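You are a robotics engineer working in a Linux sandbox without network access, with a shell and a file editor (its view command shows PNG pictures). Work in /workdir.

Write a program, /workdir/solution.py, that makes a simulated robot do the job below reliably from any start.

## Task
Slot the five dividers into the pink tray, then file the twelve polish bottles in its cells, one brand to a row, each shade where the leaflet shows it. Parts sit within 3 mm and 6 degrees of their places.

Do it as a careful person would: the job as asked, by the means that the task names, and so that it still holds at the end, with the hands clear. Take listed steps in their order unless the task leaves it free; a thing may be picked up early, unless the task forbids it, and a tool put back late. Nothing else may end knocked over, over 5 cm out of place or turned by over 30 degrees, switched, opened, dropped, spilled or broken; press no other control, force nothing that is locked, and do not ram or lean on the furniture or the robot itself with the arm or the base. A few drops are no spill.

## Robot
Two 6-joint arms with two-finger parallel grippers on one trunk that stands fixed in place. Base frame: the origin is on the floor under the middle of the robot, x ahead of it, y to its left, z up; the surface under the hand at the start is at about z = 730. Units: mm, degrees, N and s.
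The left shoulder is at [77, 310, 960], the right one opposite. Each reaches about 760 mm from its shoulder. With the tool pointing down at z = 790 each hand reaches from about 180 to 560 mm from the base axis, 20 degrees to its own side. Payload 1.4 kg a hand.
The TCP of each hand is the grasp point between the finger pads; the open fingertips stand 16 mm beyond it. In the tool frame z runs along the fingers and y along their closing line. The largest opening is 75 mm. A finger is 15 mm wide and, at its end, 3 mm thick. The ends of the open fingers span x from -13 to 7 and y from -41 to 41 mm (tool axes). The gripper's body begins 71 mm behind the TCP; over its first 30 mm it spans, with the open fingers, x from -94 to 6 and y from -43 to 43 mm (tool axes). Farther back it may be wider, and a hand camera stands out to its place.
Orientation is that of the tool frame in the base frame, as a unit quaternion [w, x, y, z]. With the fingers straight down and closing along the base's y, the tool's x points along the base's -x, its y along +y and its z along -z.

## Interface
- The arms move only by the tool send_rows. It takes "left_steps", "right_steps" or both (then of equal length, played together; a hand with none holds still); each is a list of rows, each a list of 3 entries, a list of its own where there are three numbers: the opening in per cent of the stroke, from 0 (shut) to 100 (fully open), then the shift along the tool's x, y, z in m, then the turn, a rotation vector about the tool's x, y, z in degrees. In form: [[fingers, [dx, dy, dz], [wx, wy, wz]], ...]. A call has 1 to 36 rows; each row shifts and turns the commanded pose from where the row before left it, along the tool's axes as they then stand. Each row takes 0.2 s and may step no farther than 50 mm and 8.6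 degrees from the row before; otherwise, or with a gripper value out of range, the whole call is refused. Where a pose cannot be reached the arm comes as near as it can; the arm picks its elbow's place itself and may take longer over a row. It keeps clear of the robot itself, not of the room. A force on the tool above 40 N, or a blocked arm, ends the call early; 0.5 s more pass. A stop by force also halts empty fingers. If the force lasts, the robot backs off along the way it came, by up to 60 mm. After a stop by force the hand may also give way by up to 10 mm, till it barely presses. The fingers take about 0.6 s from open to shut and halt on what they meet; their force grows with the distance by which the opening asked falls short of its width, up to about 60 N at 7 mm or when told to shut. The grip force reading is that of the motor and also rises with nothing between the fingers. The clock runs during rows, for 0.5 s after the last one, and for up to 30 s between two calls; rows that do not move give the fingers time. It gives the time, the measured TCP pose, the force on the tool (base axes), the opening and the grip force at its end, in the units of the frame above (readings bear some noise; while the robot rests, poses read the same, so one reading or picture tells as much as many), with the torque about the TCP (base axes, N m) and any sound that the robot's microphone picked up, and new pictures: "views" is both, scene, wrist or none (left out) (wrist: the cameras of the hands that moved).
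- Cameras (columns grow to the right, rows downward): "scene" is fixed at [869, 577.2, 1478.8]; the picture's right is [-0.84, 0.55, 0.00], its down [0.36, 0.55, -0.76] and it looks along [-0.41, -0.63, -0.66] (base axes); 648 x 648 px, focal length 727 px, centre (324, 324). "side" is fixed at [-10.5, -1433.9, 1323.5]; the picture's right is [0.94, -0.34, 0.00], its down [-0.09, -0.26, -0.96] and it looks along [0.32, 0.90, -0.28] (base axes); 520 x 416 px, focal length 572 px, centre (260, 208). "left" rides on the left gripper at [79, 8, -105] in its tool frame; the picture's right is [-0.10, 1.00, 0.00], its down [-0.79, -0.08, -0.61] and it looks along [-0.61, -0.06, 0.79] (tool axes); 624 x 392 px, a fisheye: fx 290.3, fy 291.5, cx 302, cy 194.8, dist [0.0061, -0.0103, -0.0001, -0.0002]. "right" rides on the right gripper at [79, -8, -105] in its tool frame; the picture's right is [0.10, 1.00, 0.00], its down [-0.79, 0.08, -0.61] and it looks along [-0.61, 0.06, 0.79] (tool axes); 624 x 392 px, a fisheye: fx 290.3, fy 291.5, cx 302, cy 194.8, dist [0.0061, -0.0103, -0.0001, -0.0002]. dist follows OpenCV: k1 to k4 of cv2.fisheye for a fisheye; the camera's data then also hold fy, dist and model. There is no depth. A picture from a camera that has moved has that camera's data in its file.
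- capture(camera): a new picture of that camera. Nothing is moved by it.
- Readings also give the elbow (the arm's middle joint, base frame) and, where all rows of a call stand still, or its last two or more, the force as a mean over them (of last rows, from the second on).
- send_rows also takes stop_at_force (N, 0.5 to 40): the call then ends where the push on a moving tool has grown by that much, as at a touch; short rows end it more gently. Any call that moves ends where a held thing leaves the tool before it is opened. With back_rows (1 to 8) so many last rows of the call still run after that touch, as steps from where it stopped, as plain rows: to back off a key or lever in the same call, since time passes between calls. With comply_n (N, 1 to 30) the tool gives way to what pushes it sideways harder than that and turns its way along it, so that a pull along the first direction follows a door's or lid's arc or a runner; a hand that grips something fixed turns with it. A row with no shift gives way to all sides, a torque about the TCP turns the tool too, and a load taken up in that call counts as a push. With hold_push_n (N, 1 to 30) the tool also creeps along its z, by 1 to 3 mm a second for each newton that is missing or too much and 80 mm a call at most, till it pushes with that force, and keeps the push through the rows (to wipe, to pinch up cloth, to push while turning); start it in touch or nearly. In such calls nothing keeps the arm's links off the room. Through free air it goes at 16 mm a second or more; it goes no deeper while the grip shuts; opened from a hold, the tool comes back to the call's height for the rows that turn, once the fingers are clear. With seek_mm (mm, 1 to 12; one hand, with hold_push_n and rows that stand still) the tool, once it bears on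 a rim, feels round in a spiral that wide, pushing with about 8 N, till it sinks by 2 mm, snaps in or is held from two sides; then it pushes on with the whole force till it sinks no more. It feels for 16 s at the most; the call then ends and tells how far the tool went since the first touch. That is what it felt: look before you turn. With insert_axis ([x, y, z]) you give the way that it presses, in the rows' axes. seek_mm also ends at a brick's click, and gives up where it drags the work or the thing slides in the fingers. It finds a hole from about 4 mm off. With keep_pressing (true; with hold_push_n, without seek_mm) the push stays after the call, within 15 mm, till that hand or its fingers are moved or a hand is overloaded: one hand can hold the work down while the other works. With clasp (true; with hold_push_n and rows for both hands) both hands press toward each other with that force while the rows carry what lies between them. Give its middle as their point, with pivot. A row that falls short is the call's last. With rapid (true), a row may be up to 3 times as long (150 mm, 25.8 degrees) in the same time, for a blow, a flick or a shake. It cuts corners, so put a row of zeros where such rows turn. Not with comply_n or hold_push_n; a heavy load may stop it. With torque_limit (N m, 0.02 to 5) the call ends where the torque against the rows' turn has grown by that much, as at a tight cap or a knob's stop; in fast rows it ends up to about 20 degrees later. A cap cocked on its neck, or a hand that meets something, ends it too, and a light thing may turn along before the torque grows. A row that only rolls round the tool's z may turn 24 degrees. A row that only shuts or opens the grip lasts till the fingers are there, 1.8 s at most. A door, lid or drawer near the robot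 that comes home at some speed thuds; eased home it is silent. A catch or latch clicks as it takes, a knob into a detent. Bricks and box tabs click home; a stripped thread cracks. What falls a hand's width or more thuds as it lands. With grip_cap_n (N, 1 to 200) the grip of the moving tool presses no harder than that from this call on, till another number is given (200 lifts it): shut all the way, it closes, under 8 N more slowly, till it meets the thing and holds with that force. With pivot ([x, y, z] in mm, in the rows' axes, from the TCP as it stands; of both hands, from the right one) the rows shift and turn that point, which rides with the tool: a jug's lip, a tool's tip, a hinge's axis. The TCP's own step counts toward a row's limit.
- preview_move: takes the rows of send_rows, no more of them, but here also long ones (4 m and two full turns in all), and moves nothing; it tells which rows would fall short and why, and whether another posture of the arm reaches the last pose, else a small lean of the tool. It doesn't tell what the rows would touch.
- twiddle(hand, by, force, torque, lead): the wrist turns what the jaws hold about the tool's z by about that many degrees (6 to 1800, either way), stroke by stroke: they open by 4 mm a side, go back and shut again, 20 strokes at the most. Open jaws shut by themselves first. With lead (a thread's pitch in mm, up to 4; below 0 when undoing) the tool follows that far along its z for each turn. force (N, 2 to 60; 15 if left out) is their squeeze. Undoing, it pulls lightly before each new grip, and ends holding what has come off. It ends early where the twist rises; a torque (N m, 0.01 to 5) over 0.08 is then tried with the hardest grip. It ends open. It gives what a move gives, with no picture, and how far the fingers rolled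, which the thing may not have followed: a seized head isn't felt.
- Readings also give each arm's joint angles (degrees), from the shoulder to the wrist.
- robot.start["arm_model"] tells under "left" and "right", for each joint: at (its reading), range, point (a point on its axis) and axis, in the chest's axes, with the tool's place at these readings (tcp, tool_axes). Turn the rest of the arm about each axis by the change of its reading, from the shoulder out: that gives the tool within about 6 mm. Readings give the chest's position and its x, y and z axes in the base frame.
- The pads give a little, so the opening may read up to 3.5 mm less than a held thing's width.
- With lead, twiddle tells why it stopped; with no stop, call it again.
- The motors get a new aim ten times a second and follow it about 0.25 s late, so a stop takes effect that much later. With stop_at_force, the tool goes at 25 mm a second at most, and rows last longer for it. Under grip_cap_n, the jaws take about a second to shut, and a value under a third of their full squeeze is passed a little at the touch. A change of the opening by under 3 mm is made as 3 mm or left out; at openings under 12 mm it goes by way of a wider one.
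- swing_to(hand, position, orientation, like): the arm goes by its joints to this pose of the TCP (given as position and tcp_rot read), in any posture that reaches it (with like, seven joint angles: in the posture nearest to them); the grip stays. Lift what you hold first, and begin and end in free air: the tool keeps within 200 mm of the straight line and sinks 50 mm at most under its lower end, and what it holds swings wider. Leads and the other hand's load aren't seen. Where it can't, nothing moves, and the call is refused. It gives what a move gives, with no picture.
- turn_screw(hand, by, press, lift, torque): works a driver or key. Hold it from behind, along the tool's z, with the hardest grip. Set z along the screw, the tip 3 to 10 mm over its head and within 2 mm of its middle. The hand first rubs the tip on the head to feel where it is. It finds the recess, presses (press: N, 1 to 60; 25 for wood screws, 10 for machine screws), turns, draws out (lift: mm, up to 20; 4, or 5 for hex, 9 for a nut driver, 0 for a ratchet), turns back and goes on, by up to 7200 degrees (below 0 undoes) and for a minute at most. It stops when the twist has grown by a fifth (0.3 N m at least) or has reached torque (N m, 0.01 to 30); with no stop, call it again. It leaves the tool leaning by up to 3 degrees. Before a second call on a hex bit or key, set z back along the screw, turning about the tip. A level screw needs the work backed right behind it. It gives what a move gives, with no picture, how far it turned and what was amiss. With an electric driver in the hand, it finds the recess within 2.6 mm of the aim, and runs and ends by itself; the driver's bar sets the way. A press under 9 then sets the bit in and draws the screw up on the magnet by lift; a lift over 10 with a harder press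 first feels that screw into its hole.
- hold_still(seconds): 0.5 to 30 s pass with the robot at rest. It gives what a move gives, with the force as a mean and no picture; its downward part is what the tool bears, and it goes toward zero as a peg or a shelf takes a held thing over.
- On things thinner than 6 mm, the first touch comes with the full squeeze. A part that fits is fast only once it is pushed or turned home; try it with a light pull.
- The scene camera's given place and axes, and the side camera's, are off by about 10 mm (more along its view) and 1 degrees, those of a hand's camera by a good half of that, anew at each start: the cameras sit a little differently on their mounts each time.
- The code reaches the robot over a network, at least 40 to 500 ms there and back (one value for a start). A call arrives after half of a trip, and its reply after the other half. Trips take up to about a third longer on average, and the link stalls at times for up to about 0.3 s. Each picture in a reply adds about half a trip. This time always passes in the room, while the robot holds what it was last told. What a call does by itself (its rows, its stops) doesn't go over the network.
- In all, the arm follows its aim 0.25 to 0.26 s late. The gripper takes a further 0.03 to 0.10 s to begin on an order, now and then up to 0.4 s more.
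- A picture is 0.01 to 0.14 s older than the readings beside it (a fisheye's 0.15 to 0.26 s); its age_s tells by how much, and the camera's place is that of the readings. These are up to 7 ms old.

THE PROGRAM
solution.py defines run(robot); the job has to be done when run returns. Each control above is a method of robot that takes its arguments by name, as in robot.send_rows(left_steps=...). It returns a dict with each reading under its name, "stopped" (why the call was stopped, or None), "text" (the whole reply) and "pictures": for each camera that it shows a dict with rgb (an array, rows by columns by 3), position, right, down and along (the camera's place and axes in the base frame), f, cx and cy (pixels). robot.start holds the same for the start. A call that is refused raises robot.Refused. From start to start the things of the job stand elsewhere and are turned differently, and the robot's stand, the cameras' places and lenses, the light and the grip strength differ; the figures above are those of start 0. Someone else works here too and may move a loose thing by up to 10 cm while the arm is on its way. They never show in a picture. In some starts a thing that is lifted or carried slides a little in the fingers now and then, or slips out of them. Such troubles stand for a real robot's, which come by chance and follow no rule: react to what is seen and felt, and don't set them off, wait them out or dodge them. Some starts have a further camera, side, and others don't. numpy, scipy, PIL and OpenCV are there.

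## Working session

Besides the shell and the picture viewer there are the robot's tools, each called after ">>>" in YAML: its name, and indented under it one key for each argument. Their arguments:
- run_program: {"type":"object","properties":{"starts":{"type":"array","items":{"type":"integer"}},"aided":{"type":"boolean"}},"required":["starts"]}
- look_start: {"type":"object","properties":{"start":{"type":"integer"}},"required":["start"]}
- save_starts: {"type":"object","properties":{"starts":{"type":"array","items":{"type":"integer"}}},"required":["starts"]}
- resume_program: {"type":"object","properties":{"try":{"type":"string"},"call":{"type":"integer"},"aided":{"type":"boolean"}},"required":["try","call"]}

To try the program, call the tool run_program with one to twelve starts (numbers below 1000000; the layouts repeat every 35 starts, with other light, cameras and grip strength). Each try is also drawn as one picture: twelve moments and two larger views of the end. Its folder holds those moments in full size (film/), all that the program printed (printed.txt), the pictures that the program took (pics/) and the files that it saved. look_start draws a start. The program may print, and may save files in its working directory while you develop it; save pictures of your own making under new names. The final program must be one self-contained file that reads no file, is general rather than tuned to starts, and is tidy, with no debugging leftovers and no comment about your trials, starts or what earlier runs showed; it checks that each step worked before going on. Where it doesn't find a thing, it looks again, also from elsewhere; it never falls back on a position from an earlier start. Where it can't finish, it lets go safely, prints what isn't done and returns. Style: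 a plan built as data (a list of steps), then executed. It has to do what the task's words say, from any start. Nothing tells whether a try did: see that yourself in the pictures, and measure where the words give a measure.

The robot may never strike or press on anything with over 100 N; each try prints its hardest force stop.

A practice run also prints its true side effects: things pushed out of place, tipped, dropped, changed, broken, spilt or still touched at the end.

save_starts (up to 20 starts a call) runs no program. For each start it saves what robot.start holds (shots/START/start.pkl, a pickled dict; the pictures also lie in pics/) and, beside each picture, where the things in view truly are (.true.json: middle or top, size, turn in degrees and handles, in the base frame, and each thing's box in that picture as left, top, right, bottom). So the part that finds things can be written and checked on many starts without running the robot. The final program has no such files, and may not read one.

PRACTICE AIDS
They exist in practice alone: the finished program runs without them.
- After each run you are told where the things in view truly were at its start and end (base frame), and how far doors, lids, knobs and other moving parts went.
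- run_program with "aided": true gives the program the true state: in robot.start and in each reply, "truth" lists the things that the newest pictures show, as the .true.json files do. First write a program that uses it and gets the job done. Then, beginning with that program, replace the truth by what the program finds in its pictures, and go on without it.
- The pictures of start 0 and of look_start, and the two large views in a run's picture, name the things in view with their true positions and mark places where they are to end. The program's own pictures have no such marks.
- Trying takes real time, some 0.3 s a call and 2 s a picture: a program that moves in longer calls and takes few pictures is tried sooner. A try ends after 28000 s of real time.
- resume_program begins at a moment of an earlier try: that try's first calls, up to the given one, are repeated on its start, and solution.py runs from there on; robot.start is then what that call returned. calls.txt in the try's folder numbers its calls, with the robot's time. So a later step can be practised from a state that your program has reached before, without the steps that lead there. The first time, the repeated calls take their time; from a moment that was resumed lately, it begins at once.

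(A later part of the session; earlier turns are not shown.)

```bash
cd /workdir && cat src/e_arm.py src/j_bottle.py
```

```text
# --------------------------------------------------------------------- arm

LAG_RISING, LAG_FALLING = np.array([[0.2, 0.4, 0.37, 0.48, 0.4, 0.3], [0.22, 0.8, 0.6, 0.54, 0.42, 0.3]])
LAG_BY_REACH, SAG_BY_LOAD = np.array([[0, 0.058, 0, 0, 0, 0], [0, 0.013, 0.02, 0.3, 0.22, 0]])
GEAR_PLAY = np.array([0.14, 0.04, 0.0, 0.04, 0.09, 0.04])
UNLOADED = np.array([1, 0, 0, 0, 1, 1])


class Mishap(Exception):
    """A step did not go as it should; the things that it concerned have to be looked at again."""


class Errors:
    """Gaussian-process model of how far the hand truly is from where its motors say."""
    SPREAD = np.r_[25, 25, 8, 0.5, 0.5, [2.0] * 6, [1.0] * 3]
    LOCAL = ((35.0, 1.0, 0.12), (8.0, 0.7, 0.07))
    MEMORY = 70

    def __init__(self, side):
        self.side = side
        self.records, self.usual = [], np.zeros(3)
        self.joints, self.weights, self.precision = np.zeros((0, 6)), np.zeros(0), np.zeros((0, 0))

    def features(self, q):
        tool = forward(self.side, q)
        stand = lever(tool[..., :3, 3] - shoulder(self.side))[..., :5]
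        hand = np.concatenate([tool[..., :3, :3], 0 * tool[..., :3, :3]], -2)
        return np.concatenate([stand, jacobian(self.side, q), hand], -1) * self.SPREAD

    def covariance(self, a, b):
        Fa, Fb = (self.features(q).reshape(-1, len(self.SPREAD)) for q in (a, b))
        apart = np.square(a[:, None] - b).sum(-1)
        return Fa @ Fb.T + sum(np.kron(np.exp(-apart / (2 * span ** 2)), np.diag(np.repeat([mm, degrees], 3) ** 2))
                               for span, mm, degrees in self.LOCAL)

    def learn(self, q, offset, doubt):
        self.records.append((q, offset, doubt))
        if len(self.records) > self.MEMORY:
            del self.records[self.MEMORY // 4]
        joints, offsets, doubts = zip(*self.records)
        self.joints, self.usual = np.array(joints), np.median(offsets, 0)[:3]
        self.precision = np.linalg.inv(self.covariance(self.joints, self.joints) + block_diag(*doubts))
        self.weights = self.precision @ np.concatenate(offsets)

    def offset(self, q):
        rows, weights = q.reshape(-1, 6), self.weights.reshape(-1, 6)
        out = self.features(rows) @ np.einsum('nij,ni->j', self.features(self.joints), weights)
        apart = np.square(rows[:, None] - self.joints).sum(-1)
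        for span, mm, degrees in self.LOCAL:
            out += np.exp(-apart / (2 * span ** 2)) @ weights * np.repeat([mm, degrees], 3) ** 2
        return out.reshape(q.shape)

    def doubt(self, q):
        shared = self.covariance(q[None], self.joints)
        return self.covariance(q[None], q[None]) - shared @ self.precision @ shared.T


class Arm:
    """One arm: its readings, what it was last told, and where its hand truly is."""

    def __init__(self, robot, name):
        self.robot, self.name, self.side = robot, name, SIDES[name]
        self.errors = Errors(self.side)
        self.link, self.bias, self.trim = np.zeros(6), np.zeros(6), np.eye(4)
        self.read(robot.start)
        self.told = forward(self.side, self.q)
        self.opening, self.load, self.adrift, self.gains = STROKE, 0.0, False, []
        self.mount = inverse(forward(self.side, self.q)) @ View(robot.start['pictures'][name]).pose

    def read(self, reply):
        q = np.array(reply[f'{self.name}_joint angles'], float)[[0, 1, 3, 4, 5, 6]]
        miss = np.array(reply[f'{self.name}_position']) - forward(self.side, q)[:3, 3]
        J = jacobian(self.side, q)[:3]
        self.q = q + J.T @ np.linalg.solve(J @ J.T + 8 * np.eye(3), miss)
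        self.link = np.clip(self.link, self.q - GEAR_PLAY, self.q + GEAR_PLAY)
        self.width = reply[f'{self.name}_width']

    def pose_at(self, q):
        return nudged(forward(self.side, q), self.errors.offset(q))

    @property
    def pose(self):
        """Where the hand is, by the model of its errors and by what its camera saw last."""
        return self.trim @ self.pose_at(self.link)

    def joints_for(self, T, rounds=2):
        q = backward(self.side, shift(-self.errors.usual) @ T)
        for _ in range(rounds):
            q = backward(self.side, nudged(T, -self.errors.offset(q)))
        return q

    def order(self, control, **arguments):
        """Call one of the robot's controls; raises Mishap where the arm was refused, was stopped or fell short."""
        try:
            reply = control(**arguments)
            self.read(reply)
            trouble = reply['stopped'] or 'out of reach' in reply['text'] and 'out of reach'
        except self.robot.Refused as refusal:
            trouble = str(refusal)
        if trouble:
            self.told, self.adrift = forward(self.side, self.q), True
            raise Mishap(f'the {self.name} arm stopped short: {trouble}')

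    def jump(self, q):
        """Let the robot go to these joint angles by itself, which also sets anew what its rows count from."""
        pose = forward(self.side, q)
        self.order(self.robot.swing_to, hand=self.name, position=pose[:3, 3].tolist(), like=np.insert(q, 2, 0).tolist(),
                   orientation=np.roll(Rotation.from_matrix(pose[:3, :3]).as_quat(), 1).tolist())
        self.told, self.trim, self.adrift = pose, np.eye(4), False

    def send(self, commands, opening=None):
        """Play joint commands, one to a row."""
        self.opening = self.opening if opening is None else float(np.clip(opening, 0, STROKE))
        rows = []
        for pose in forward(self.side, commands - self.bias):
            whole = difference(pose, self.told)
            for parts in range(int(max(np.linalg.norm(whole[:3]) / 49, np.linalg.norm(whole[3:]) / 8.5)) + 1, 0, -1):
                along, about = (difference(pose, self.told) / parts).reshape(2, 3) @ self.told[:3, :3]
                along, about = along.round(1), about.round(2)
                rows.append([100 * self.opening / STROKE, (along / 1000).tolist(), about.tolist()])
                self.told = self.told @ nudged(np.eye(4), np.r_[along, about])
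        for first in range(0, len(rows), 36):
            self.order(self.robot.send_rows, **{f'{self.name}_steps': rows[first:first + 36]})

    def follow(self, path, opening=None):
        """Pass along a path of joint angles, leading each moving joint by what friction and load hold back."""
        path = np.array(path)
        direct = np.clip(path, np.minimum(self.link, path[-1]), np.maximum(self.link, path[-1]))
        path = np.where(np.abs(direct - path).max(0) < 0.4, direct, path)
        still = np.abs(path - self.link).max(0) < 0.05
        link, way, commands = self.link, np.zeros(6), []
        for q, leverage in zip(path, jacobian(self.side, path)[:, 2]):
            moving = np.abs(q - link) > 0.02
            way, link = np.where(moving, np.sign(q - link), way), np.where(moving, q, link)
            lag = np.where(way > 0, LAG_RISING, LAG_FALLING) + GEAR_PLAY + LAG_BY_REACH * np.abs(leverage)
            commands.append(np.where(still, self.q, q + way * lag) + self.load * SAG_BY_LOAD * leverage)
        self.send(commands + commands[-1:], opening)

    def glide(self, *goals, pace):
        """Take the hand straight through poses nearby, by so many millimetres a row, and learn the joints' bias from it."""
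        path = [self.pose]
        for goal in goals:
            step = difference(goal, path[-1])
            rows = int(max(np.linalg.norm(step[:3]), 3 * np.linalg.norm(step[3:])) / pace) + 1
            path += list(nudged(path[-1], np.arange(1, rows + 1)[:, None] / rows * step))
        joints, start = self.joints_for(inverse(self.trim) @ np.array(path[1:]), 3), self.link
        self.follow(joints)
        self.bias += 0.12 * np.clip(self.link - joints[-1], -0.3, 0.3) * (np.abs(joints[-1] - start) > 0.15) * UNLOADED

    def swing(self, stations, opening=None):
        """Go by the joints through these angles, slowing at each."""
        path, self.trim = [self.link], np.eye(4)
        for q in stations:
            step = difference(forward(self.side, q), forward(self.side, path[-1]))
            rows = max(np.linalg.norm(step[:3]) / 45, np.linalg.norm(step[3:]) / 8, np.abs(q - path[-1]).max() / 12)
            if rows > 0.001:
                path += list(path[-1] + eased(int(1.5 * rows) + 3)[:, None] * (q - path[-1]))
        self.follow(path, opening)

    def set_fingers(self, opening):
        self.send([self.q] * 4, opening)


def eased(rows):
    t = np.arange(1, rows + 1) / rows
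    return t * t * (3 - 2 * t)
# ----------------------------------------------------------------- bottles

LIQUID_HEIGHT = 24.0


def perceived(colours):
    """Lab values of colours, with lightness counting half."""
    flat = np.float32(np.clip(colours, 0, 255) / 255).reshape(-1, 1, 3)
    return cv2.cvtColor(flat, cv2.COLOR_RGB2Lab).reshape(np.shape(colours)) * np.float32([0.5, 1, 1])


PALETTE = perceived(grid(*[np.arange(4, 256, 8)] * 3))


def palette_index(colours):
    levels = np.clip(colours, 0, 255).astype(np.int32) >> 3
    return levels[..., 0] << 10 | levels[..., 1] << 5 | levels[..., 2]


def tone(colour, lights, wood=(0,), glare=(0,), tolerance=7.0):
    """For each palette entry, its likeness to a colour in several lights, with mirrored wood and glare on it."""
    light, wood, glare = grid(lights, wood, glare).T[..., None]
    looks = perceived((light * np.array(colour) + wood * WOOD_COLOUR) * (1 - glare) + 235 * glare)
    apart = np.min([np.square(PALETTE - look).sum(1) for look in looks], 0)
    return np.float32(1 / (1 + apart / (2 * tolerance ** 2)) ** 2)


GROUND = np.max([tone(WOOD_COLOUR, (0.7, 0.85, 1, 1.15, 1.3), tolerance=4), tone(MAT_COLOUR, (0.7, 0.85, 1, 1.2), tolerance=3),
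                 tone((235, 230, 225), (0.7, 0.85, 1, 1.1), tolerance=4), tone((235, 65, 155), (0.5, 0.7, 0.9, 1.1))], 0)


def hull_points(profile, squareness=2.0, depth=1.0):
    """Points round a convex body, from its half widths at several heights and the shape of its section."""
    circle = heading(np.arange(4, 360, 9.0))[:, :2]
    section = circle / np.linalg.norm(circle, squareness, axis=1, keepdims=True) * [depth, 1]
    return np.vstack([np.c_[half * section, np.full(len(section), z)] for z, half in profile])


def silhouettes(parts, eye, spacing=2.0):
    """The edges of stacked convex parts that can be seen from the eye; glass hides nothing."""
    sight = unit(40 * Z - eye)
    across = unit(np.cross(sight, X if abs(sight[2]) > 0.7 else Z))
    axes = np.stack([across, np.cross(sight, across), sight], 1)

    def flat(points):
        seen = (points - eye) @ axes
        return seen[:, :2] / seen[:, 2:] * np.linalg.norm(40 * Z - eye)

    lines, covers = [], []
    for kind in sorted(parts, key=lambda kind: abs(np.clip(eye[2], *parts[kind][[0, -1], 2]) - eye[2]) - (kind == 'glass')):
        order = cv2.convexHull(np.float32(flat(parts[kind])), returnPoints=False).ravel()
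        loop = parts[kind][np.r_[order, order[0]]]
        corners = flat(loop)
        sides = np.diff(corners, axis=0)
        run = np.r_[0, np.cumsum(np.linalg.norm(sides, axis=1))]
        at = np.linspace(0, run[-1], int(run[-1] / spacing), endpoint=False)
        points = np.stack([np.interp(at, run, loop[:, k]) for k in range(3)], 1)
        line = Outline(points, unit(np.roll(points, -1, 0) - np.roll(points, 1, 0)), unit(points.mean(0) - points),
                       np.full(len(points), kind))
        for normals, limits in covers:
            line = line.only((flat(line.points) @ normals.T - limits).max(1, initial=-1) > 1)
        lines.append(line)
        if kind != 'glass':
            normals = unit(sides[:, ::-1] * [1, -1])
            covers.append((normals, (normals * corners[:-1]).sum(1)))
    return Outline.join(lines)


class Brand:
    """The make of a bottle: its size, its droop when it lies, the white ring on its top, its parts and their colours."""

    def __init__(self, size, turns, droop, ring, parts, tones):
        self.half, self.height, self.droop = np.array(size[:2]) / 2, size[2], droop
        self.turns, self.parts, self.tones = turns, parts, tones
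        self.neck, self.width = parts['cap'][0, 2], 2 * parts['cap'][0, 0]
        circle = heading(np.arange(0, 360, 18.0))
        self.ring = Outline(ring[0] * circle + ring[1] * Z, np.cross(Z, circle), -circle, np.full(len(circle), 'ring'))
        marks = [np.vstack([grid([16, 24, 31], [0.7 * self.half[0]], [-50, 0, 50], [0.06]),
                            grid([16, 28], [self.half[1] + 3], [-90, 90], [-0.06])]),
                 grid(self.neck + np.array([5, 15, 25]), [self.width / 2], [-40, 0, 40], [0.035 * ('cap' in tones)]),
                 grid([self.neck - 2], [self.width / 2], [-50, 0, 50], [0.06 * ('collar' in tones)]),
                 grid([self.height], [3], [0, 120, 240], [0.07])]
        self.marks, self.mark_parts = np.vstack(marks), np.repeat(range(len(marks)), [len(part) for part in marks])
        girth = self.half[1] * (1.12 if 'glass' in parts else 1)
        self.solids = [Solid.upright((girth, girth), 0, self.neck - 3, girth),
                       Solid.upright((self.width / 2,) * 2, self.neck - 3, self.height, self.width / 2)]

    def standing_grips(self):
        azimuth, tilt = grid(np.arange(0, 360, 10), [-20, -10, 0, 10, 20, 28, 35, 41, 47, 53]).T
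        poses = pinch((self.height - 12) * Z, azimuth, tilt, 11)
        return Grips(poses, poses, np.full(len(poses), self.width), np.abs(tilt - 15) / 15)

    def lying_grips(self):
        """Pinches on the cap or the body of a bottle that lies with its x downward; the fingertips alone reach a far one."""
        rolls, caps = [-24, -12, 0, 12, 24], [self.height - 12, self.neck + 12]
        usual = grid([*caps, 28, 17, 7], [-1, 1], rolls, np.r_[-50:41:10, 45, 49, 53], [7, 2], [0], [13])
        by_the_foot = grid([17, 7], [1], rolls, [45, 49, 53, 56], [2], [5], [13])
        from_the_side = grid(caps, [-1, 1], [-39, -35, 35, 39], np.arange(-20, 41, 10), [2], [0], [7])
        height, flip, roll, tilt, beyond, lift, play = np.vstack([usual, by_the_foot, from_the_side]).T
        on_cap = height > self.neck
        poses = pinch(np.c_[-lift, 0 * lift, height], 90 - 90 * flip + roll, tilt + 90 * flip, beyond)
        cost = np.abs(roll) / 8 + (7 - beyond + lift + 13 - play) / 2 + ~on_cap * (2 + (28 - height) / 10)
        grips = Grips(poses, poses, np.where(on_cap, self.width, 2 * self.half[1]), cost, play)
        return grips[~on_cap | (clearance(carried(poses, hand_balls(0, self.width)), self.solids[:1]) > 0)]


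BLACK_TONE = tone((22, 18, 15), (0.6, 1, 1.6), glare=(0, 0.1))
SILVER = Brand((31, 33, 80), (0, 180), 1, (8.1, 79.4), {
    'glass': hull_points([(0, 15.4), (2, 16.3), (20, 16), (32, 15.3), (39, 13.5), (43, 10)], 5, 0.93),
    'liquid': hull_points([(7.8, 10.5), (20, 13.1), (30, 14.1), (36, 13.7), (43.6, 9.3)], 2.65, 0.94),
    'collar': hull_points([(44.8, 10), (48.5, 10)]),
    'cap': hull_points([(48.5, 9), (79.3, 9)])}, {'collar': BLACK_TONE})
BLACK = Brand((29, 29, 84), range(0, 360, 15), 4, (7, 84), {
    'liquid': hull_points([(5.2, 10.5), (14, 10.9), (24, 10.5), (34, 10), (39.4, 6.3)]),
    'collar': hull_points([(40, 8.7), (44, 8.7)]),
    'cap': hull_points([(44, 8.4), (83.5, 8.4)])}, {'collar': tone((50, 110, 110), (0.6, 1, 1.3)), 'cap': BLACK_TONE})
GOLD = Brand((26, 26, 72), range(0, 360, 90), 0, (7, 72), {
    'glass': hull_points([(0, 12.3), (2, 12.9), (33, 12.9), (36, 12), (38.5, 8)], 7),
    'liquid': hull_points([(7.6, 6.5), (20, 9.5), (28, 10.1), (32, 10.1), (36, 7)], 4),
    'cap': hull_points([(38.6, 8.5), (71.5, 8.5)])}, {'cap': tone((150, 95, 30), (0.6, 0.8, 1, 1.25, 1.5), glare=(0, 0.15))})


class Bottle:
    """One shade of a brand."""
    ends, tolerance = grid([0], [0], [0, 25]), (2.2, 4)

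    def __init__(self, brand, colour):
        self.brand, self.printed = brand, perceived(0.8 * np.array(colour) + 15)
        self.tones = dict(brand.tones, liquid=tone(colour, (0.35, 0.5, 0.7), (0.03, 0.2), (0, 0.15)),
                          ring=tone(colour, (0.8, 1.05), glare=(0, 0.2, 0.4, 0.55)))
        like = np.array([self.tones.get(kind, np.full(len(PALETTE), 0.2)) for kind in ('liquid', 'cap', 'collar', 'ring')])
        self.odds = np.float32(like / (like + GROUND + 0.3))
        self.solids, self.turns, self.middle = brand.solids, brand.turns, brand.height / 2 * Z
        self.axis = grid([0], [0], [0, brand.height])
        self.weight = brand.half.prod() / SILVER.half.prod()

    def grips(self, pose):
        return self.brand.standing_grips() if is_upright(pose) else self.brand.lying_grips()

    def way_in(self, place, grip):
        return way_down(place, (1.3, 1.3, 4))

    def way_down(self, place):
        return way_down(place, (8, 8, 4))

    def fit(self, pose, views, table, reaches=(5, 3, 2, 1.5)):
        """The pose that the edges show, and its match; a bottle stands or lies flat unless it is plainly propped up.

        A single view tells only where on the table it is."""
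        ground, swing = table.footing(apply(pose, LIQUID_HEIGHT * Z)), 8 if len(views) > 1 else 0.1
        if is_upright(pose):
            rest = flat_pose(*pose[:2, 3], ground, bearing(pose[:3, 0]))
            about, flat, leaning = raised(rest, LIQUID_HEIGHT), (6, 6, 0.05, 0.02, 0.02, 0.02), (6, 6, swing / 3, swing, swing, 0.02)
        else:
            about = flat_pose(*pose[:2, 3], ground + self.brand.half[0], bearing(pose[:3, 2]))
            rest = about @ turn(1, 90 + self.brand.droop)
            flat, leaning = (6, 6, 0.05, 0.02, 0.02, swing), (6, 6, swing / 8, 0.02, swing, swing)
        resting, rest_match = refine(self, rest, views, flat, reaches, about)
        if rest_match.share < 0.55:
            propped, match = refine(self, pose, views, leaning, reaches, about)
            rise = apply(propped, self.axis) - apply(resting, self.axis)
            if match.share > rest_match.share + 0.08 and max(np.linalg.norm(rise[1] - rise[0]) / 6, rise[:, 2].max() / 4) > 1:
                return propped, match
        return resting, rest_match

    def fit_closely(self, pose, views, table):
        """Like fit, for close views; where they fit badly the bottle may point any way, and they may be placed a little apart."""
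        def agreed(guess):
            spots = np.array([self.fit(guess, [view], table, (9, 6, 4, 2.5, 1.5))[0][:3, 3] for view in views])
            shifted = [view.moved(shift(spots.mean(0) - spot)) for view, spot in zip(views, spots)]
            return self.fit(shift(spots.mean(0) - guess[:3, 3]) @ guess, shifted, table)

        plain = self.fit(pose, views, table)
        if plain[1].share > 0.4 or plain[1].expected < 25:
            return plain
        attitudes = np.array([np.eye(4), *turn(2, np.arange(0, 360, 15)) @ turn(1, 90)])
        guesses = shift(apply(pose, LIQUID_HEIGHT * Z)) @ attitudes @ shift(-LIQUID_HEIGHT * Z)
        shifted = agreed(best_fit(map(agreed, guesses))[0])
        plain = best_fit([plain, self.fit(shifted[0], views, table)])
        return shifted if shifted[1].share > max(plain[1].share + 0.06, 0.3) else plain

    def fit_held(self, pose, view):
        """A held bottle's pose and its match; it has stayed as it was in the fingers unless that fits badly.

        Down among the dividers too little of it shows to tell."""
        if pose[2, 3] < BOARD_TOP + TRAY_HEIGHT:
            return pose, Match(0, 0)
        firm = refine(self, pose, [view], (0.7, 0.5, 0.5, 0.2, 0.3, 0.2), (3, 2, 1.5, 1), view.tool)
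        if firm[1].share > 0.42:
            return firm
        slips = [refine(self, view.tool @ turn(1, swing) @ inverse(view.tool) @ pose, [view], (3, 0.7, 5, 0.5, 6, 0.5),
                        (9, 6, 4, 2.5, 1.5, 1), view.tool) for swing in (0, -12, 12)]
        slipped = best_fit(slips)
        return slipped if slipped[1].share > firm[1].share + 0.2 else firm

    def face_score(self, pose, view):
        """How plainly a view shows edges where those of the glass's foot and of the liquid would be."""
        outline = silhouettes(self.brand.parts, apply(inverse(pose), view.eye), 1.5)
        outline = outline.only(np.isin(outline.kinds, ('glass', 'liquid')))
        lines = Profiles(view, outline.placed(pose), 0)
        looks = cv2.blur(perceived(lines.colours), (1, 5))
        step = np.linalg.norm(lines.rise(looks, 1) + lines.rise(looks, 2), axis=-1)[:, 0] / 2
        ridge = np.linalg.norm(lines.at(looks, 0) - (lines.at(looks, 3) + lines.at(looks, -3)) / 2, axis=-1)[:, 0]
        edge = np.hypot(step, ridge)
        glass = lines.shown[:, 0] & (outline.kinds == 'glass') & (outline.points[:, 2] < 18)
        liquid = lines.shown[:, 0] & (outline.kinds == 'liquid')
        return (edge / (edge + 3))[glass].sum() / max(glass.sum(), 10) + 0.1 * step[liquid].sum() / max(liquid.sum(), 10)

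    def fit_faces(self, pose, views):
        """The pose of a standing bottle, turned as the views show its flat faces, and the weight of these views."""
        yaws, middle = np.arange(0, self.turns[1], 6.0), apply(pose, LIQUID_HEIGHT * Z)
        scores, total = np.zeros(len(yaws)), 0.0
        for view in views:
            own, match = refine(self, pose, [view], (0.7, 0.7, 0.05, 0.02, 0.02, 0.02), (1.5, 1))
            shown = view.shows(view.project(apply(own, self.brand.parts['glass']))).mean()
            weight = (match.share > 0.35) * (shown * min(view.scale_at(middle), 2) * unit(view.eye - middle)[2]) ** 2
            scores += weight * np.array([self.face_score(own @ turn(2, yaw), view) for yaw in yaws])
            total += weight
        fine = np.arange(0, self.turns[1], 0.25)
        smooth = np.exp(-0.5 * (wrap(fine[:, None] - yaws, self.turns[1]) / 7.5) ** 2) @ scores
        return pose @ turn(2, wrap(fine[smooth.argmax()], self.turns[1])), total

    def outline(self, eye, spacing):
        outline = silhouettes({kind: part for kind, part in self.brand.parts.items() if kind != 'glass'}, eye, spacing)
        if unit(eye - self.brand.height * Z)[2] < 0.25:
            return outline
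        return Outline.join([outline.only(outline.points[:, 2] < self.brand.height - 2), self.brand.ring])

    def match_edges(self, view, pose, reach):
        outline = self.outline(apply(inverse(pose), view.eye), max(2.0, 2.5 / view.scale_at(pose[:3, 3])))
        outline = outline.only(box_distance(apply(pose, outline.points), view.tray, np.r_[TRAY_HALF, TRAY_HEIGHT + 4]) > 0)
        lines = Profiles(view, outline.placed(pose), max(reach, 1.5))
        index, looks = palette_index(lines.colours), perceived(lines.colours)
        like = np.full(index.shape, 0.2, np.float32)
        for kind, likeness in self.tones.items():
            like[outline.kinds == kind] = likeness[index[outline.kinds == kind]]
        inside, outside = np.maximum(lines.at(like, 3), lines.at(like, 5)), lines.at(like, -4)
        step = np.linalg.norm(lines.rise(looks), axis=-1) * np.sqrt(inside) * (inside >= outside)
        white = lines.colours.min(-1)
        ridge = 0.2 * (lines.at(white, 0) - np.maximum(lines.at(white, -4), lines.at(white, 4))) * np.sqrt(lines.at(like, 6))
        found, pixels = lines.best(np.where((outline.kinds == 'ring')[:, None], ridge, step), 3.5)
        return outline.points[found], pixels[found], lines.normals[found], view.shows(lines.pixels).sum()


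BOTTLES = {'red': Bottle(SILVER, (215, 35, 25)), 'grey': Bottle(SILVER, (150, 175, 190)),
           'pink': Bottle(SILVER, (240, 125, 175)), 'blue': Bottle(SILVER, (20, 50, 175)),
           'orange': Bottle(BLACK, (235, 100, 25)), 'white': Bottle(BLACK, (225, 222, 220)),
           'purple': Bottle(BLACK, (90, 30, 150)), 'green': Bottle(BLACK, (40, 150, 55)),
           'yellow': Bottle(GOLD, (230, 195, 30)), 'teal': Bottle(GOLD, (15, 135, 145)),
           'brown': Bottle(GOLD, (85, 40, 25)), 'black': Bottle(GOLD, (28, 26, 28))}
```

```bash
cd /workdir && cat src/n_scene.py src/f_table.py
```

```text
# ---------------------------------------------------------- what is where

AWKWARD, EASY, DETOUR = 4.0, 14.0, 6.0
GROUND_SOLIDS = [block([-900, -900, -100], [900, 900, MAT_TOP - BOARD_TOP]), block([*-BOARD_HALF, -100], [*BOARD_HALF, 0])]
CLUTTER = [block([-900, MAT_HALF_WIDTH + 14, -100], [900, 900, 22]).placed(turn(2, k)) for k in (0, 180)]


def cell(row, column):
    """A bottle's place in the tray's frame; rows count from the back, columns from the left."""
    return flat_pose((1 - row) * PITCH, (1.5 - column) * PITCH, TRAY_FLOOR, 0)


class Tray:
    """The tray as a thing that can be drawn nearer by one of its walls."""
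    middle, weight = TRAY_HEIGHT / 2 * Z, 0.0
    solids = [Solid.upright(np.where(out[:2], TRAY_WALL / 2, TRAY_HALF), 0, TRAY_HEIGHT, 0, out[:2] * (TRAY_HALF - TRAY_WALL / 2))
              for out in FACES] + [Solid.upright(TRAY_HALF, 0, TRAY_FLOOR)]

    def grips(self, pose):
        x, side, tilt = grid([-PITCH, 0], [-1, 1], np.arange(0, 46, 5)).T
        poses = pinch(np.c_[x, side * (TRAY_HALF[1] - TRAY_WALL / 2), 0 * x] + (TRAY_HEIGHT - 6) * Z, 0, tilt, 6)
        return Grips(poses, poses, np.full(len(poses), TRAY_WALL), tilt / 15)


class Scene:
    """The things on the table as they were last seen, and how to move one among the others."""

    def __init__(self, table, arms, sheet, rows):
        self.table, self.arms, self.sheet = table, arms, sheet
        self.tray, self.home = Thing('tray', Tray(), table.tray), table.tray
        self.dividers = [Thing(f'{size} divider {k + 1}', shape, place=slot)
                         for size, shape in (('long', LONG), ('short', SHORT)) for k, slot in enumerate(shape.slots)]
        columns = sorted(range(4), key=lambda column: abs((table.tray @ cell(1, column))[1, 3]))
        self.bottles = [Thing(names[column], BOTTLES[names[column]], place=cell(row, column))
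                        for row, names in enumerate(rows) for column in columns]
        self.things, self.feet = self.dividers + self.bottles, []

    def note_feet(self):
        """The feet that the dividers stand in stay on the board."""
        self.feet = [foot.placed(thing.pose) for thing in self.dividers if thing.pose is not None for foot in thing.shape.feet]

    def follow_tray(self, drawn=False):
        """Let the things in the tray go along with what was last learnt of its place."""
        if not drawn and np.linalg.norm(difference(self.table.tray, self.tray.pose)) > 15:
            self.home = self.table.tray @ inverse(self.tray.pose) @ self.home
        for thing in self.things:
            if thing.pose is not None and box_distance(thing.middle, self.tray.pose, TRAY_HALF) < 0:
                thing.pose = self.table.tray @ inverse(self.tray.pose) @ thing.pose
        self.tray.pose = self.table.tray

    def solids(self, *without):
        return ([solid.placed(self.table.board) for solid in GROUND_SOLIDS + CLUTTER]
                + [solid.placed(self.sheet) for solid in Leaflet.solids] + self.feet + self.screens(*without))

    def screens(self, *without):
        known = [thing for thing in (self.tray, *self.things) if thing.pose is not None and thing not in without]
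        return [solid for thing in known for solid in thing.solids]

    def sight(self, thing, pose, view):
        """A copy of a view, blank where other bottles hide a thing; for a thing in the tray it goes along with the tray."""
        middle = apply(pose, thing.shape.middle)
        view = view.moved(self.table.tray @ inverse(view.tray) if self.table.in_tray(middle) else np.eye(4))
        nearer = [other for other in self.bottles if other is not thing and other.pose is not None
                  and 0 < (other.middle - view.eye) @ unit(middle - view.eye) < np.linalg.norm(middle - view.eye)]
        view.blank(apply(other.pose, part) for other in nearer for kind, part in other.shape.brand.parts.items() if kind != 'glass')
        return view

    def ridges(self, held):
        """The top edges of the dividers that are in their slots, in the tray's frame."""
        return [thing.shape.outline.only(thing.shape.outline.kinds == 'ridge').placed(thing.place)
                for thing in self.dividers if thing is not held and self.is_seated(thing)]

    def loose_bottles(self):
        return [thing for thing in self.bottles if thing.pose is not None and not self.table.in_tray(thing.middle)]

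    def misplacement(self, thing):
        """How far a thing is from its place, in millimetres and in degrees."""
        centred = shift(thing.shape.middle)
        steps = [difference(thing.pose @ centred, self.table.tray @ thing.place @ turn(2, k) @ centred) for k in thing.shape.turns]
        if len(steps) > 4:
            return np.linalg.norm(steps[0][:3]), np.degrees(np.arccos(min(thing.pose[2, 2], 1)))
        return np.linalg.norm(steps[0][:3]), min(np.linalg.norm(step[3:]) for step in steps)

    def is_seated(self, thing):
        return thing.pose is not None and np.less(self.misplacement(thing), thing.shape.tolerance).all()

    def is_standing(self, thing):
        return thing.pose is not None and is_upright(thing.pose)

    def has_faces(self, thing):
        """Whether a thing is a bottle that stands in the open and isn't round."""
        return thing in self.loose_bottles() and self.is_standing(thing) and len(thing.shape.turns) <= 4

    def is_unclear(self, thing):
        """Whether a thing has to be looked at from several sides before it is taken."""
        if thing is self.tray or thing.examined:
            return False
        return self.has_faces(thing) or not self.is_standing(thing) or self.table.in_tray(thing.middle)

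    def free_spots(self, thing, radius):
        """Points on the board with nothing else within a radius."""
        points = apply(self.table.board, grid(np.arange(-130, 131, 26), np.arange(-255, 256, 30), [0]))
        balls = np.concatenate([points[:, None] + [10 * Z, 35 * Z, 60 * Z], np.zeros((len(points), 3, 1))], -1)
        return points[(clearance(balls, self.solids(thing)[2:], 99) > radius) & ~self.table.in_tray(points)]

    def standing_places(self, thing, step):
        return (shift(self.free_spots(thing, 32))[:, None] @ turn(2, np.arange(0, 360, step))).reshape(-1, 4, 4)

    def lying_places(self, thing):
        middles = shift(self.free_spots(thing, 55) + thing.shape.brand.half[0] * Z)[:, None] @ turn(2, np.arange(0, 360, 30))
        return middles.reshape(-1, 4, 4) @ turn(1, 90) @ shift(-thing.shape.middle)

    def picks(self, thing, solids):
        """A thing's grips, and the cost of taking it in each by each arm; what was tried before comes dearer."""
        grips = thing.shape.grips(thing.pose)
        tools = thing.pose @ grips.taking
        again = sum(3 * np.exp(-np.linalg.norm((tools - tool) * [40, 40, 40, 1], axis=(1, 2)) / 20) for tool in thing.tried)
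        return grips, grips.cost + again + work_costs(self.arms, tools, grips.opening, solids, True)

    def refuge(self, move):
        """Where a held thing that didn't get to its target can be put down: a bottle on a free spot, else where it was."""
        thing, grip = move.thing, move.grip
        if thing in self.bottles:
            places = self.standing_places(thing, 30) if is_upright(move.target) else self.lying_places(thing)
            costs = work_costs([move.arm], places @ grip.holding, grip.opening, self.solids(thing), True)[0]
            if np.isfinite(costs).any():
                return places[costs.argmin()]
        return thing.pose

    def own_move(self, thing, solids, tray):
        """The first move of the easiest way that stands a thing up or takes it to its place in a tray, or None."""
        grips, picks = self.picks(thing, solids)
        upright = is_upright(thing.pose)
        goals = tray @ thing.place @ turn(2, thing.shape.turns) if upright else self.standing_places(thing, 30)
        move = choose_move(self.arms, thing, grips, picks, goals, solids)
        if isinstance(thing.shape, Divider) or not np.isfinite(picks).any() or move and move.cost < EASY:
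            return move
        stops = self.standing_places(thing, 20) if upright else self.lying_places(thing)
        some_goals = goals[::len(goals) // 40 | 1, None]
        onward = work_costs(self.arms, some_goals @ grips.holding, grips.opening, solids, upright | (grips.cost < 1)).min(1)
        detour = choose_move(self.arms, thing, grips, picks, stops, solids, onward + grips.cost + DETOUR)
        return min(filter(None, (move, detour)), key=lambda move: move.cost, default=None)

    def tray_move(self, thing, without, to_beat):
        """A move of the tray that makes a thing's own move easier and leaves it near where it was found, or None."""
        inside = [other for other in self.things if other.pose is not None and self.table.in_tray(other.middle)]
        solids, options = self.solids(self.tray, *inside, *without), []
        for pull, yaw in grid([0, 25, 42], [0, -10, 10, -20, 20]):
            target = self.home @ flat_pose(-pull, 0, 0, yaw)
            walls = [solid.placed(target) for solid in Tray.solids]
            if clearance(np.vstack([wall.balls() for wall in walls])[None], solids[2:])[0] > 6:
                move = self.own_move(thing, self.solids(self.tray, thing, *inside, *without) + walls, target)
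                options.append((move.cost + 1.5 + pull / 40 + abs(yaw) / 10 if move else np.inf, target))
        cost, target = min(options, key=lambda option: option[0], default=(np.inf, None))
        if cost >= to_beat or np.linalg.norm(difference(target, self.tray.pose)) < 7:
            return None
        return choose_move(self.arms, self.tray, *self.picks(self.tray, solids), target[None], solids)

    def clearing_move(self, bottle, sweep):
        """A move that takes a bottle out of the way of balls, or None."""
        solids = self.solids(bottle)
        if not is_upright(bottle.pose):
            return self.own_move(bottle, solids, self.table.tray)
        places = self.standing_places(bottle, 30)
        apart = np.linalg.norm(places[:, None, :2, 3] - sweep[:, :2], axis=-1) - sweep[:, 3]
        return choose_move(self.arms, bottle, *self.picks(bottle, solids), places[apart.min(1) > 40], solids)

    def next_move(self, thing):
        """The next move toward getting a thing to its place: its own, or that of the tray or of a bottle in the way."""
        direct = self.own_move(thing, self.solids(thing), self.table.tray)
        if direct and (direct.cost < AWKWARD or isinstance(thing.shape, Bottle) and is_upright(thing.pose)):
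            return direct
        others = [bottle for bottle in self.loose_bottles() if bottle is not thing]
        move = self.own_move(thing, self.solids(thing, *others), self.table.tray)
        if is_upright(thing.pose):
            move = self.tray_move(thing, others, move.cost if move else np.inf) or move
        if move is None or direct and move.thing is thing and direct.cost < move.cost + DETOUR:
            return direct
        sweep = move.sweep()
        gap, bottle = min(((clearance(sweep[None], other.solids)[0], other) for other in others),
                          key=lambda pair: pair[0], default=(99, None))
        return (self.clearing_move(bottle, sweep) or direct) if gap < 6 else move
# ------------------------------------------------------ looking at the table

TABLE_MIDDLE = shift([450, 0, BOARD_TOP])
WOOD_COLOUR, MAT_COLOUR = np.array([200.0, 174, 132]), np.array([100.0, 132, 128])


def find_rectangle(view, votes, around, span, half):
    """Pose of the rectangle, near a pose and at its height, whose pixels have more votes than its surroundings."""
    cell, band = 4.0, 20.0
    steps = np.arange(-span, span + 1, cell)
    points = grid(steps, steps, [0])
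    sizes = [tuple(2 * np.round((half[::-1] + margin) / cell).astype(int) + 1) for margin in (0, band)]
    inner, outer = (np.prod(size) for size in sizes)
    votes = np.float32(votes * view.clear)
    best = (-np.inf, around)
    for yaw in np.arange(-30, 31, 3):
        plane = around @ turn(2, yaw)
        flat = view.lookup(votes, view.project(apply(plane, points))).reshape(len(steps), -1)
        within, widened = (cv2.boxFilter(flat, -1, size, normalize=False, borderType=cv2.BORDER_CONSTANT) for size in sizes)
        score = (within / inner - (widened - within) / (outer - inner)).ravel()
        if score.max() > best[0]:
            best = (score.max(), plane @ shift(points[score.argmax()]))
    return best[1]


def box_distance(points, pose, half):
    """Signed distance from a box, or in the plane from a rectangle where half has two entries."""
    over = np.abs((points - pose[:3, 3]) @ pose[:3, :len(half)]) - half
    return np.linalg.norm(np.maximum(over, 0), axis=-1) + np.minimum(over.max(-1), 0)


class Table:
    """Where the board and the tray are. Every picture is placed by their edges."""
    TRAY_DOUBT = loose(3, 3, 1.5)

    def __init__(self, robot):
        self.robot = robot
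        self.board = self.tray = None
        self.ridges = []

    def capture(self, camera):
        return View(self.robot.capture(camera=camera)['pictures'][camera])

    def footing(self, points):
        """Height of what lies under points: the tray's floor, the board or the mat."""
        return (np.where(box_distance(points, self.board, BOARD_HALF) < 0, BOARD_TOP, MAT_TOP)
                + TRAY_FLOOR * self.in_tray(points))

    def in_tray(self, points):
        return box_distance(points, self.tray, TRAY_HALF) < 0

    def locate(self, view):
        """Search a picture for the board and the tray; tells whether the board was found."""
        red = tints(view.rgb)[0]
        self.board = find_rectangle(view, np.clip(red - np.median(red), -0.25, 0.15), TABLE_MIDDLE, 600, BOARD_HALF)
        self.tray = self.board
        self.balance(view, [])
        self.board = self.find_board(view)
        self.tray = self.find_tray(view)
        self.place(view, view.pose, np.diag([20.0, 20, 10, 2, 2, 2]) ** 2, self.tray)
        return view.match['board'].share > 0.6

    def find_board(self, view):
        colours = view.rgb * view.gain
        return find_rectangle(view, 1.0 * is_wood(colours) - is_mat(colours), self.board, 440, BOARD_HALF)

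    def find_tray(self, view):
        rise = shift(TRAY_HEIGHT / 2 * Z)
        return find_rectangle(view, is_pink(view.rgb * view.gain), self.board @ rise, 320, TRAY_HALF + 3) @ inverse(rise)

    def balance(self, view, earlier):
        """Set a picture's gains so that board and mat have their usual colours, keeping near its camera's earlier gains."""
        points = apply(self.board, grid(np.arange(-190, 191, 10), np.arange(-320, 321, 10), [0]))
        outside = box_distance(points, self.board, BOARD_HALF)
        pixels = view.project(points)
        usable = view.shows(pixels) & (box_distance(points, self.tray, TRAY_HALF) > 30)
        colours = view.lookup(view.rgb, pixels)
        red = tints(colours)[0]
        wood = usable & (outside < -10)
        if wood.sum() >= 20:
            mat = usable & (outside > 10) & (red < np.median(red[wood]) - 0.25)
            gains, weights = [], []
            for part, usual in ((wood, WOOD_COLOUR), (mat, MAT_COLOUR)):
                if part.sum() >= 20:
                    middle = np.median(colours[part], 0)
                    gains.append(np.log(usual / (middle + 1)))
                    weights.append(min(part.sum(), 200) * np.where(middle < 240, 1, 0.1))
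            earlier.append(np.average(gains, 0, weights))
        if earlier:
            usual = np.median(earlier[:16], 0)
            view.gain = np.float32(np.exp(usual + np.clip(np.mean(earlier[-1] - usual), -0.08, 0.08)))

    def place(self, view, guess, doubt, tray=None):
        """Set a view's pose, starting from a guess, and the tray's where the view shows it well."""
        tray, tray_doubt = (self.tray, self.TRAY_DOUBT) if tray is None else (tray, self.TRAY_DOUBT / 9)
        spread = np.sqrt(np.diag(doubt))
        widest = np.clip(4 * spread[:3].max() + 15 * spread[3:].max(), 16, 40)
        view.pose = guess
        x, gained, view.match = fit_view(view, self.board, tray, self.ridges, block_diag(np.linalg.inv(doubt), tray_doubt),
                                         np.r_[np.geomspace(widest, 2, 7), 2])
        view.pose = nudged(guess, x[:6])
        shared = gained[:6, 6:]
        view.information = gained[:6, :6] - shared @ np.linalg.solve(gained[6:, 6:] + tray_doubt, shared.T)
        view.has_tray = any(view.match[kind].found > 40 and view.match[kind].share > 0.45 for kind in ('tray', 'ridge'))
        if view.has_tray:
            self.tray = slid(tray, x[6:])
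        view.tray = self.tray

    def place_by_hand(self, view, arm, q):
        """Place a picture that an arm took at these joint angles, and teach the arm where its hand was."""
        tool = arm.pose_at(q)
        guess = view.pose = tool @ arm.mount
        hide_hand(view, tool, arm.width)
        self.balance(view, arm.gains)
        to_eye = lever(view.eye - tool[:3, 3])
        doubt = to_eye @ (4 * arm.errors.doubt(q) + np.diag([1, 1, 1, 0.2, 0.2, 0.2]) ** 2) @ to_eye.T
        if not arm.errors.records:
            guess = self.board @ inverse(self.find_board(view)) @ guess
            doubt = np.diag([20.0, 20, 15, 3, 3, 3]) ** 2
        self.place(view, guess, doubt)
        self.balance(view, arm.gains)
        if not view.has_tray and view.match['board'].share > 0.4:
            self.place(view, guess, doubt, self.find_tray(view))
        view.tool = view.pose @ inverse(arm.mount)
        view.placed = view.match['board'].share > (0.2 if view.has_tray else 0.45)
        if view.placed:
            noise = np.linalg.inv(to_eye.T @ view.information @ to_eye + 1e-4 * np.eye(6))
            arm.errors.learn(q, difference(view.tool, forward(arm.side, q)), 2 * noise + np.diag([0.25] * 3 + [0.05] * 3) ** 2)
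        return view

    def look(self, arm):
        view = self.place_by_hand(self.capture(arm.name), arm, arm.link)
        arm.trim = view.tool @ inverse(arm.pose_at(arm.link))
        return view
```

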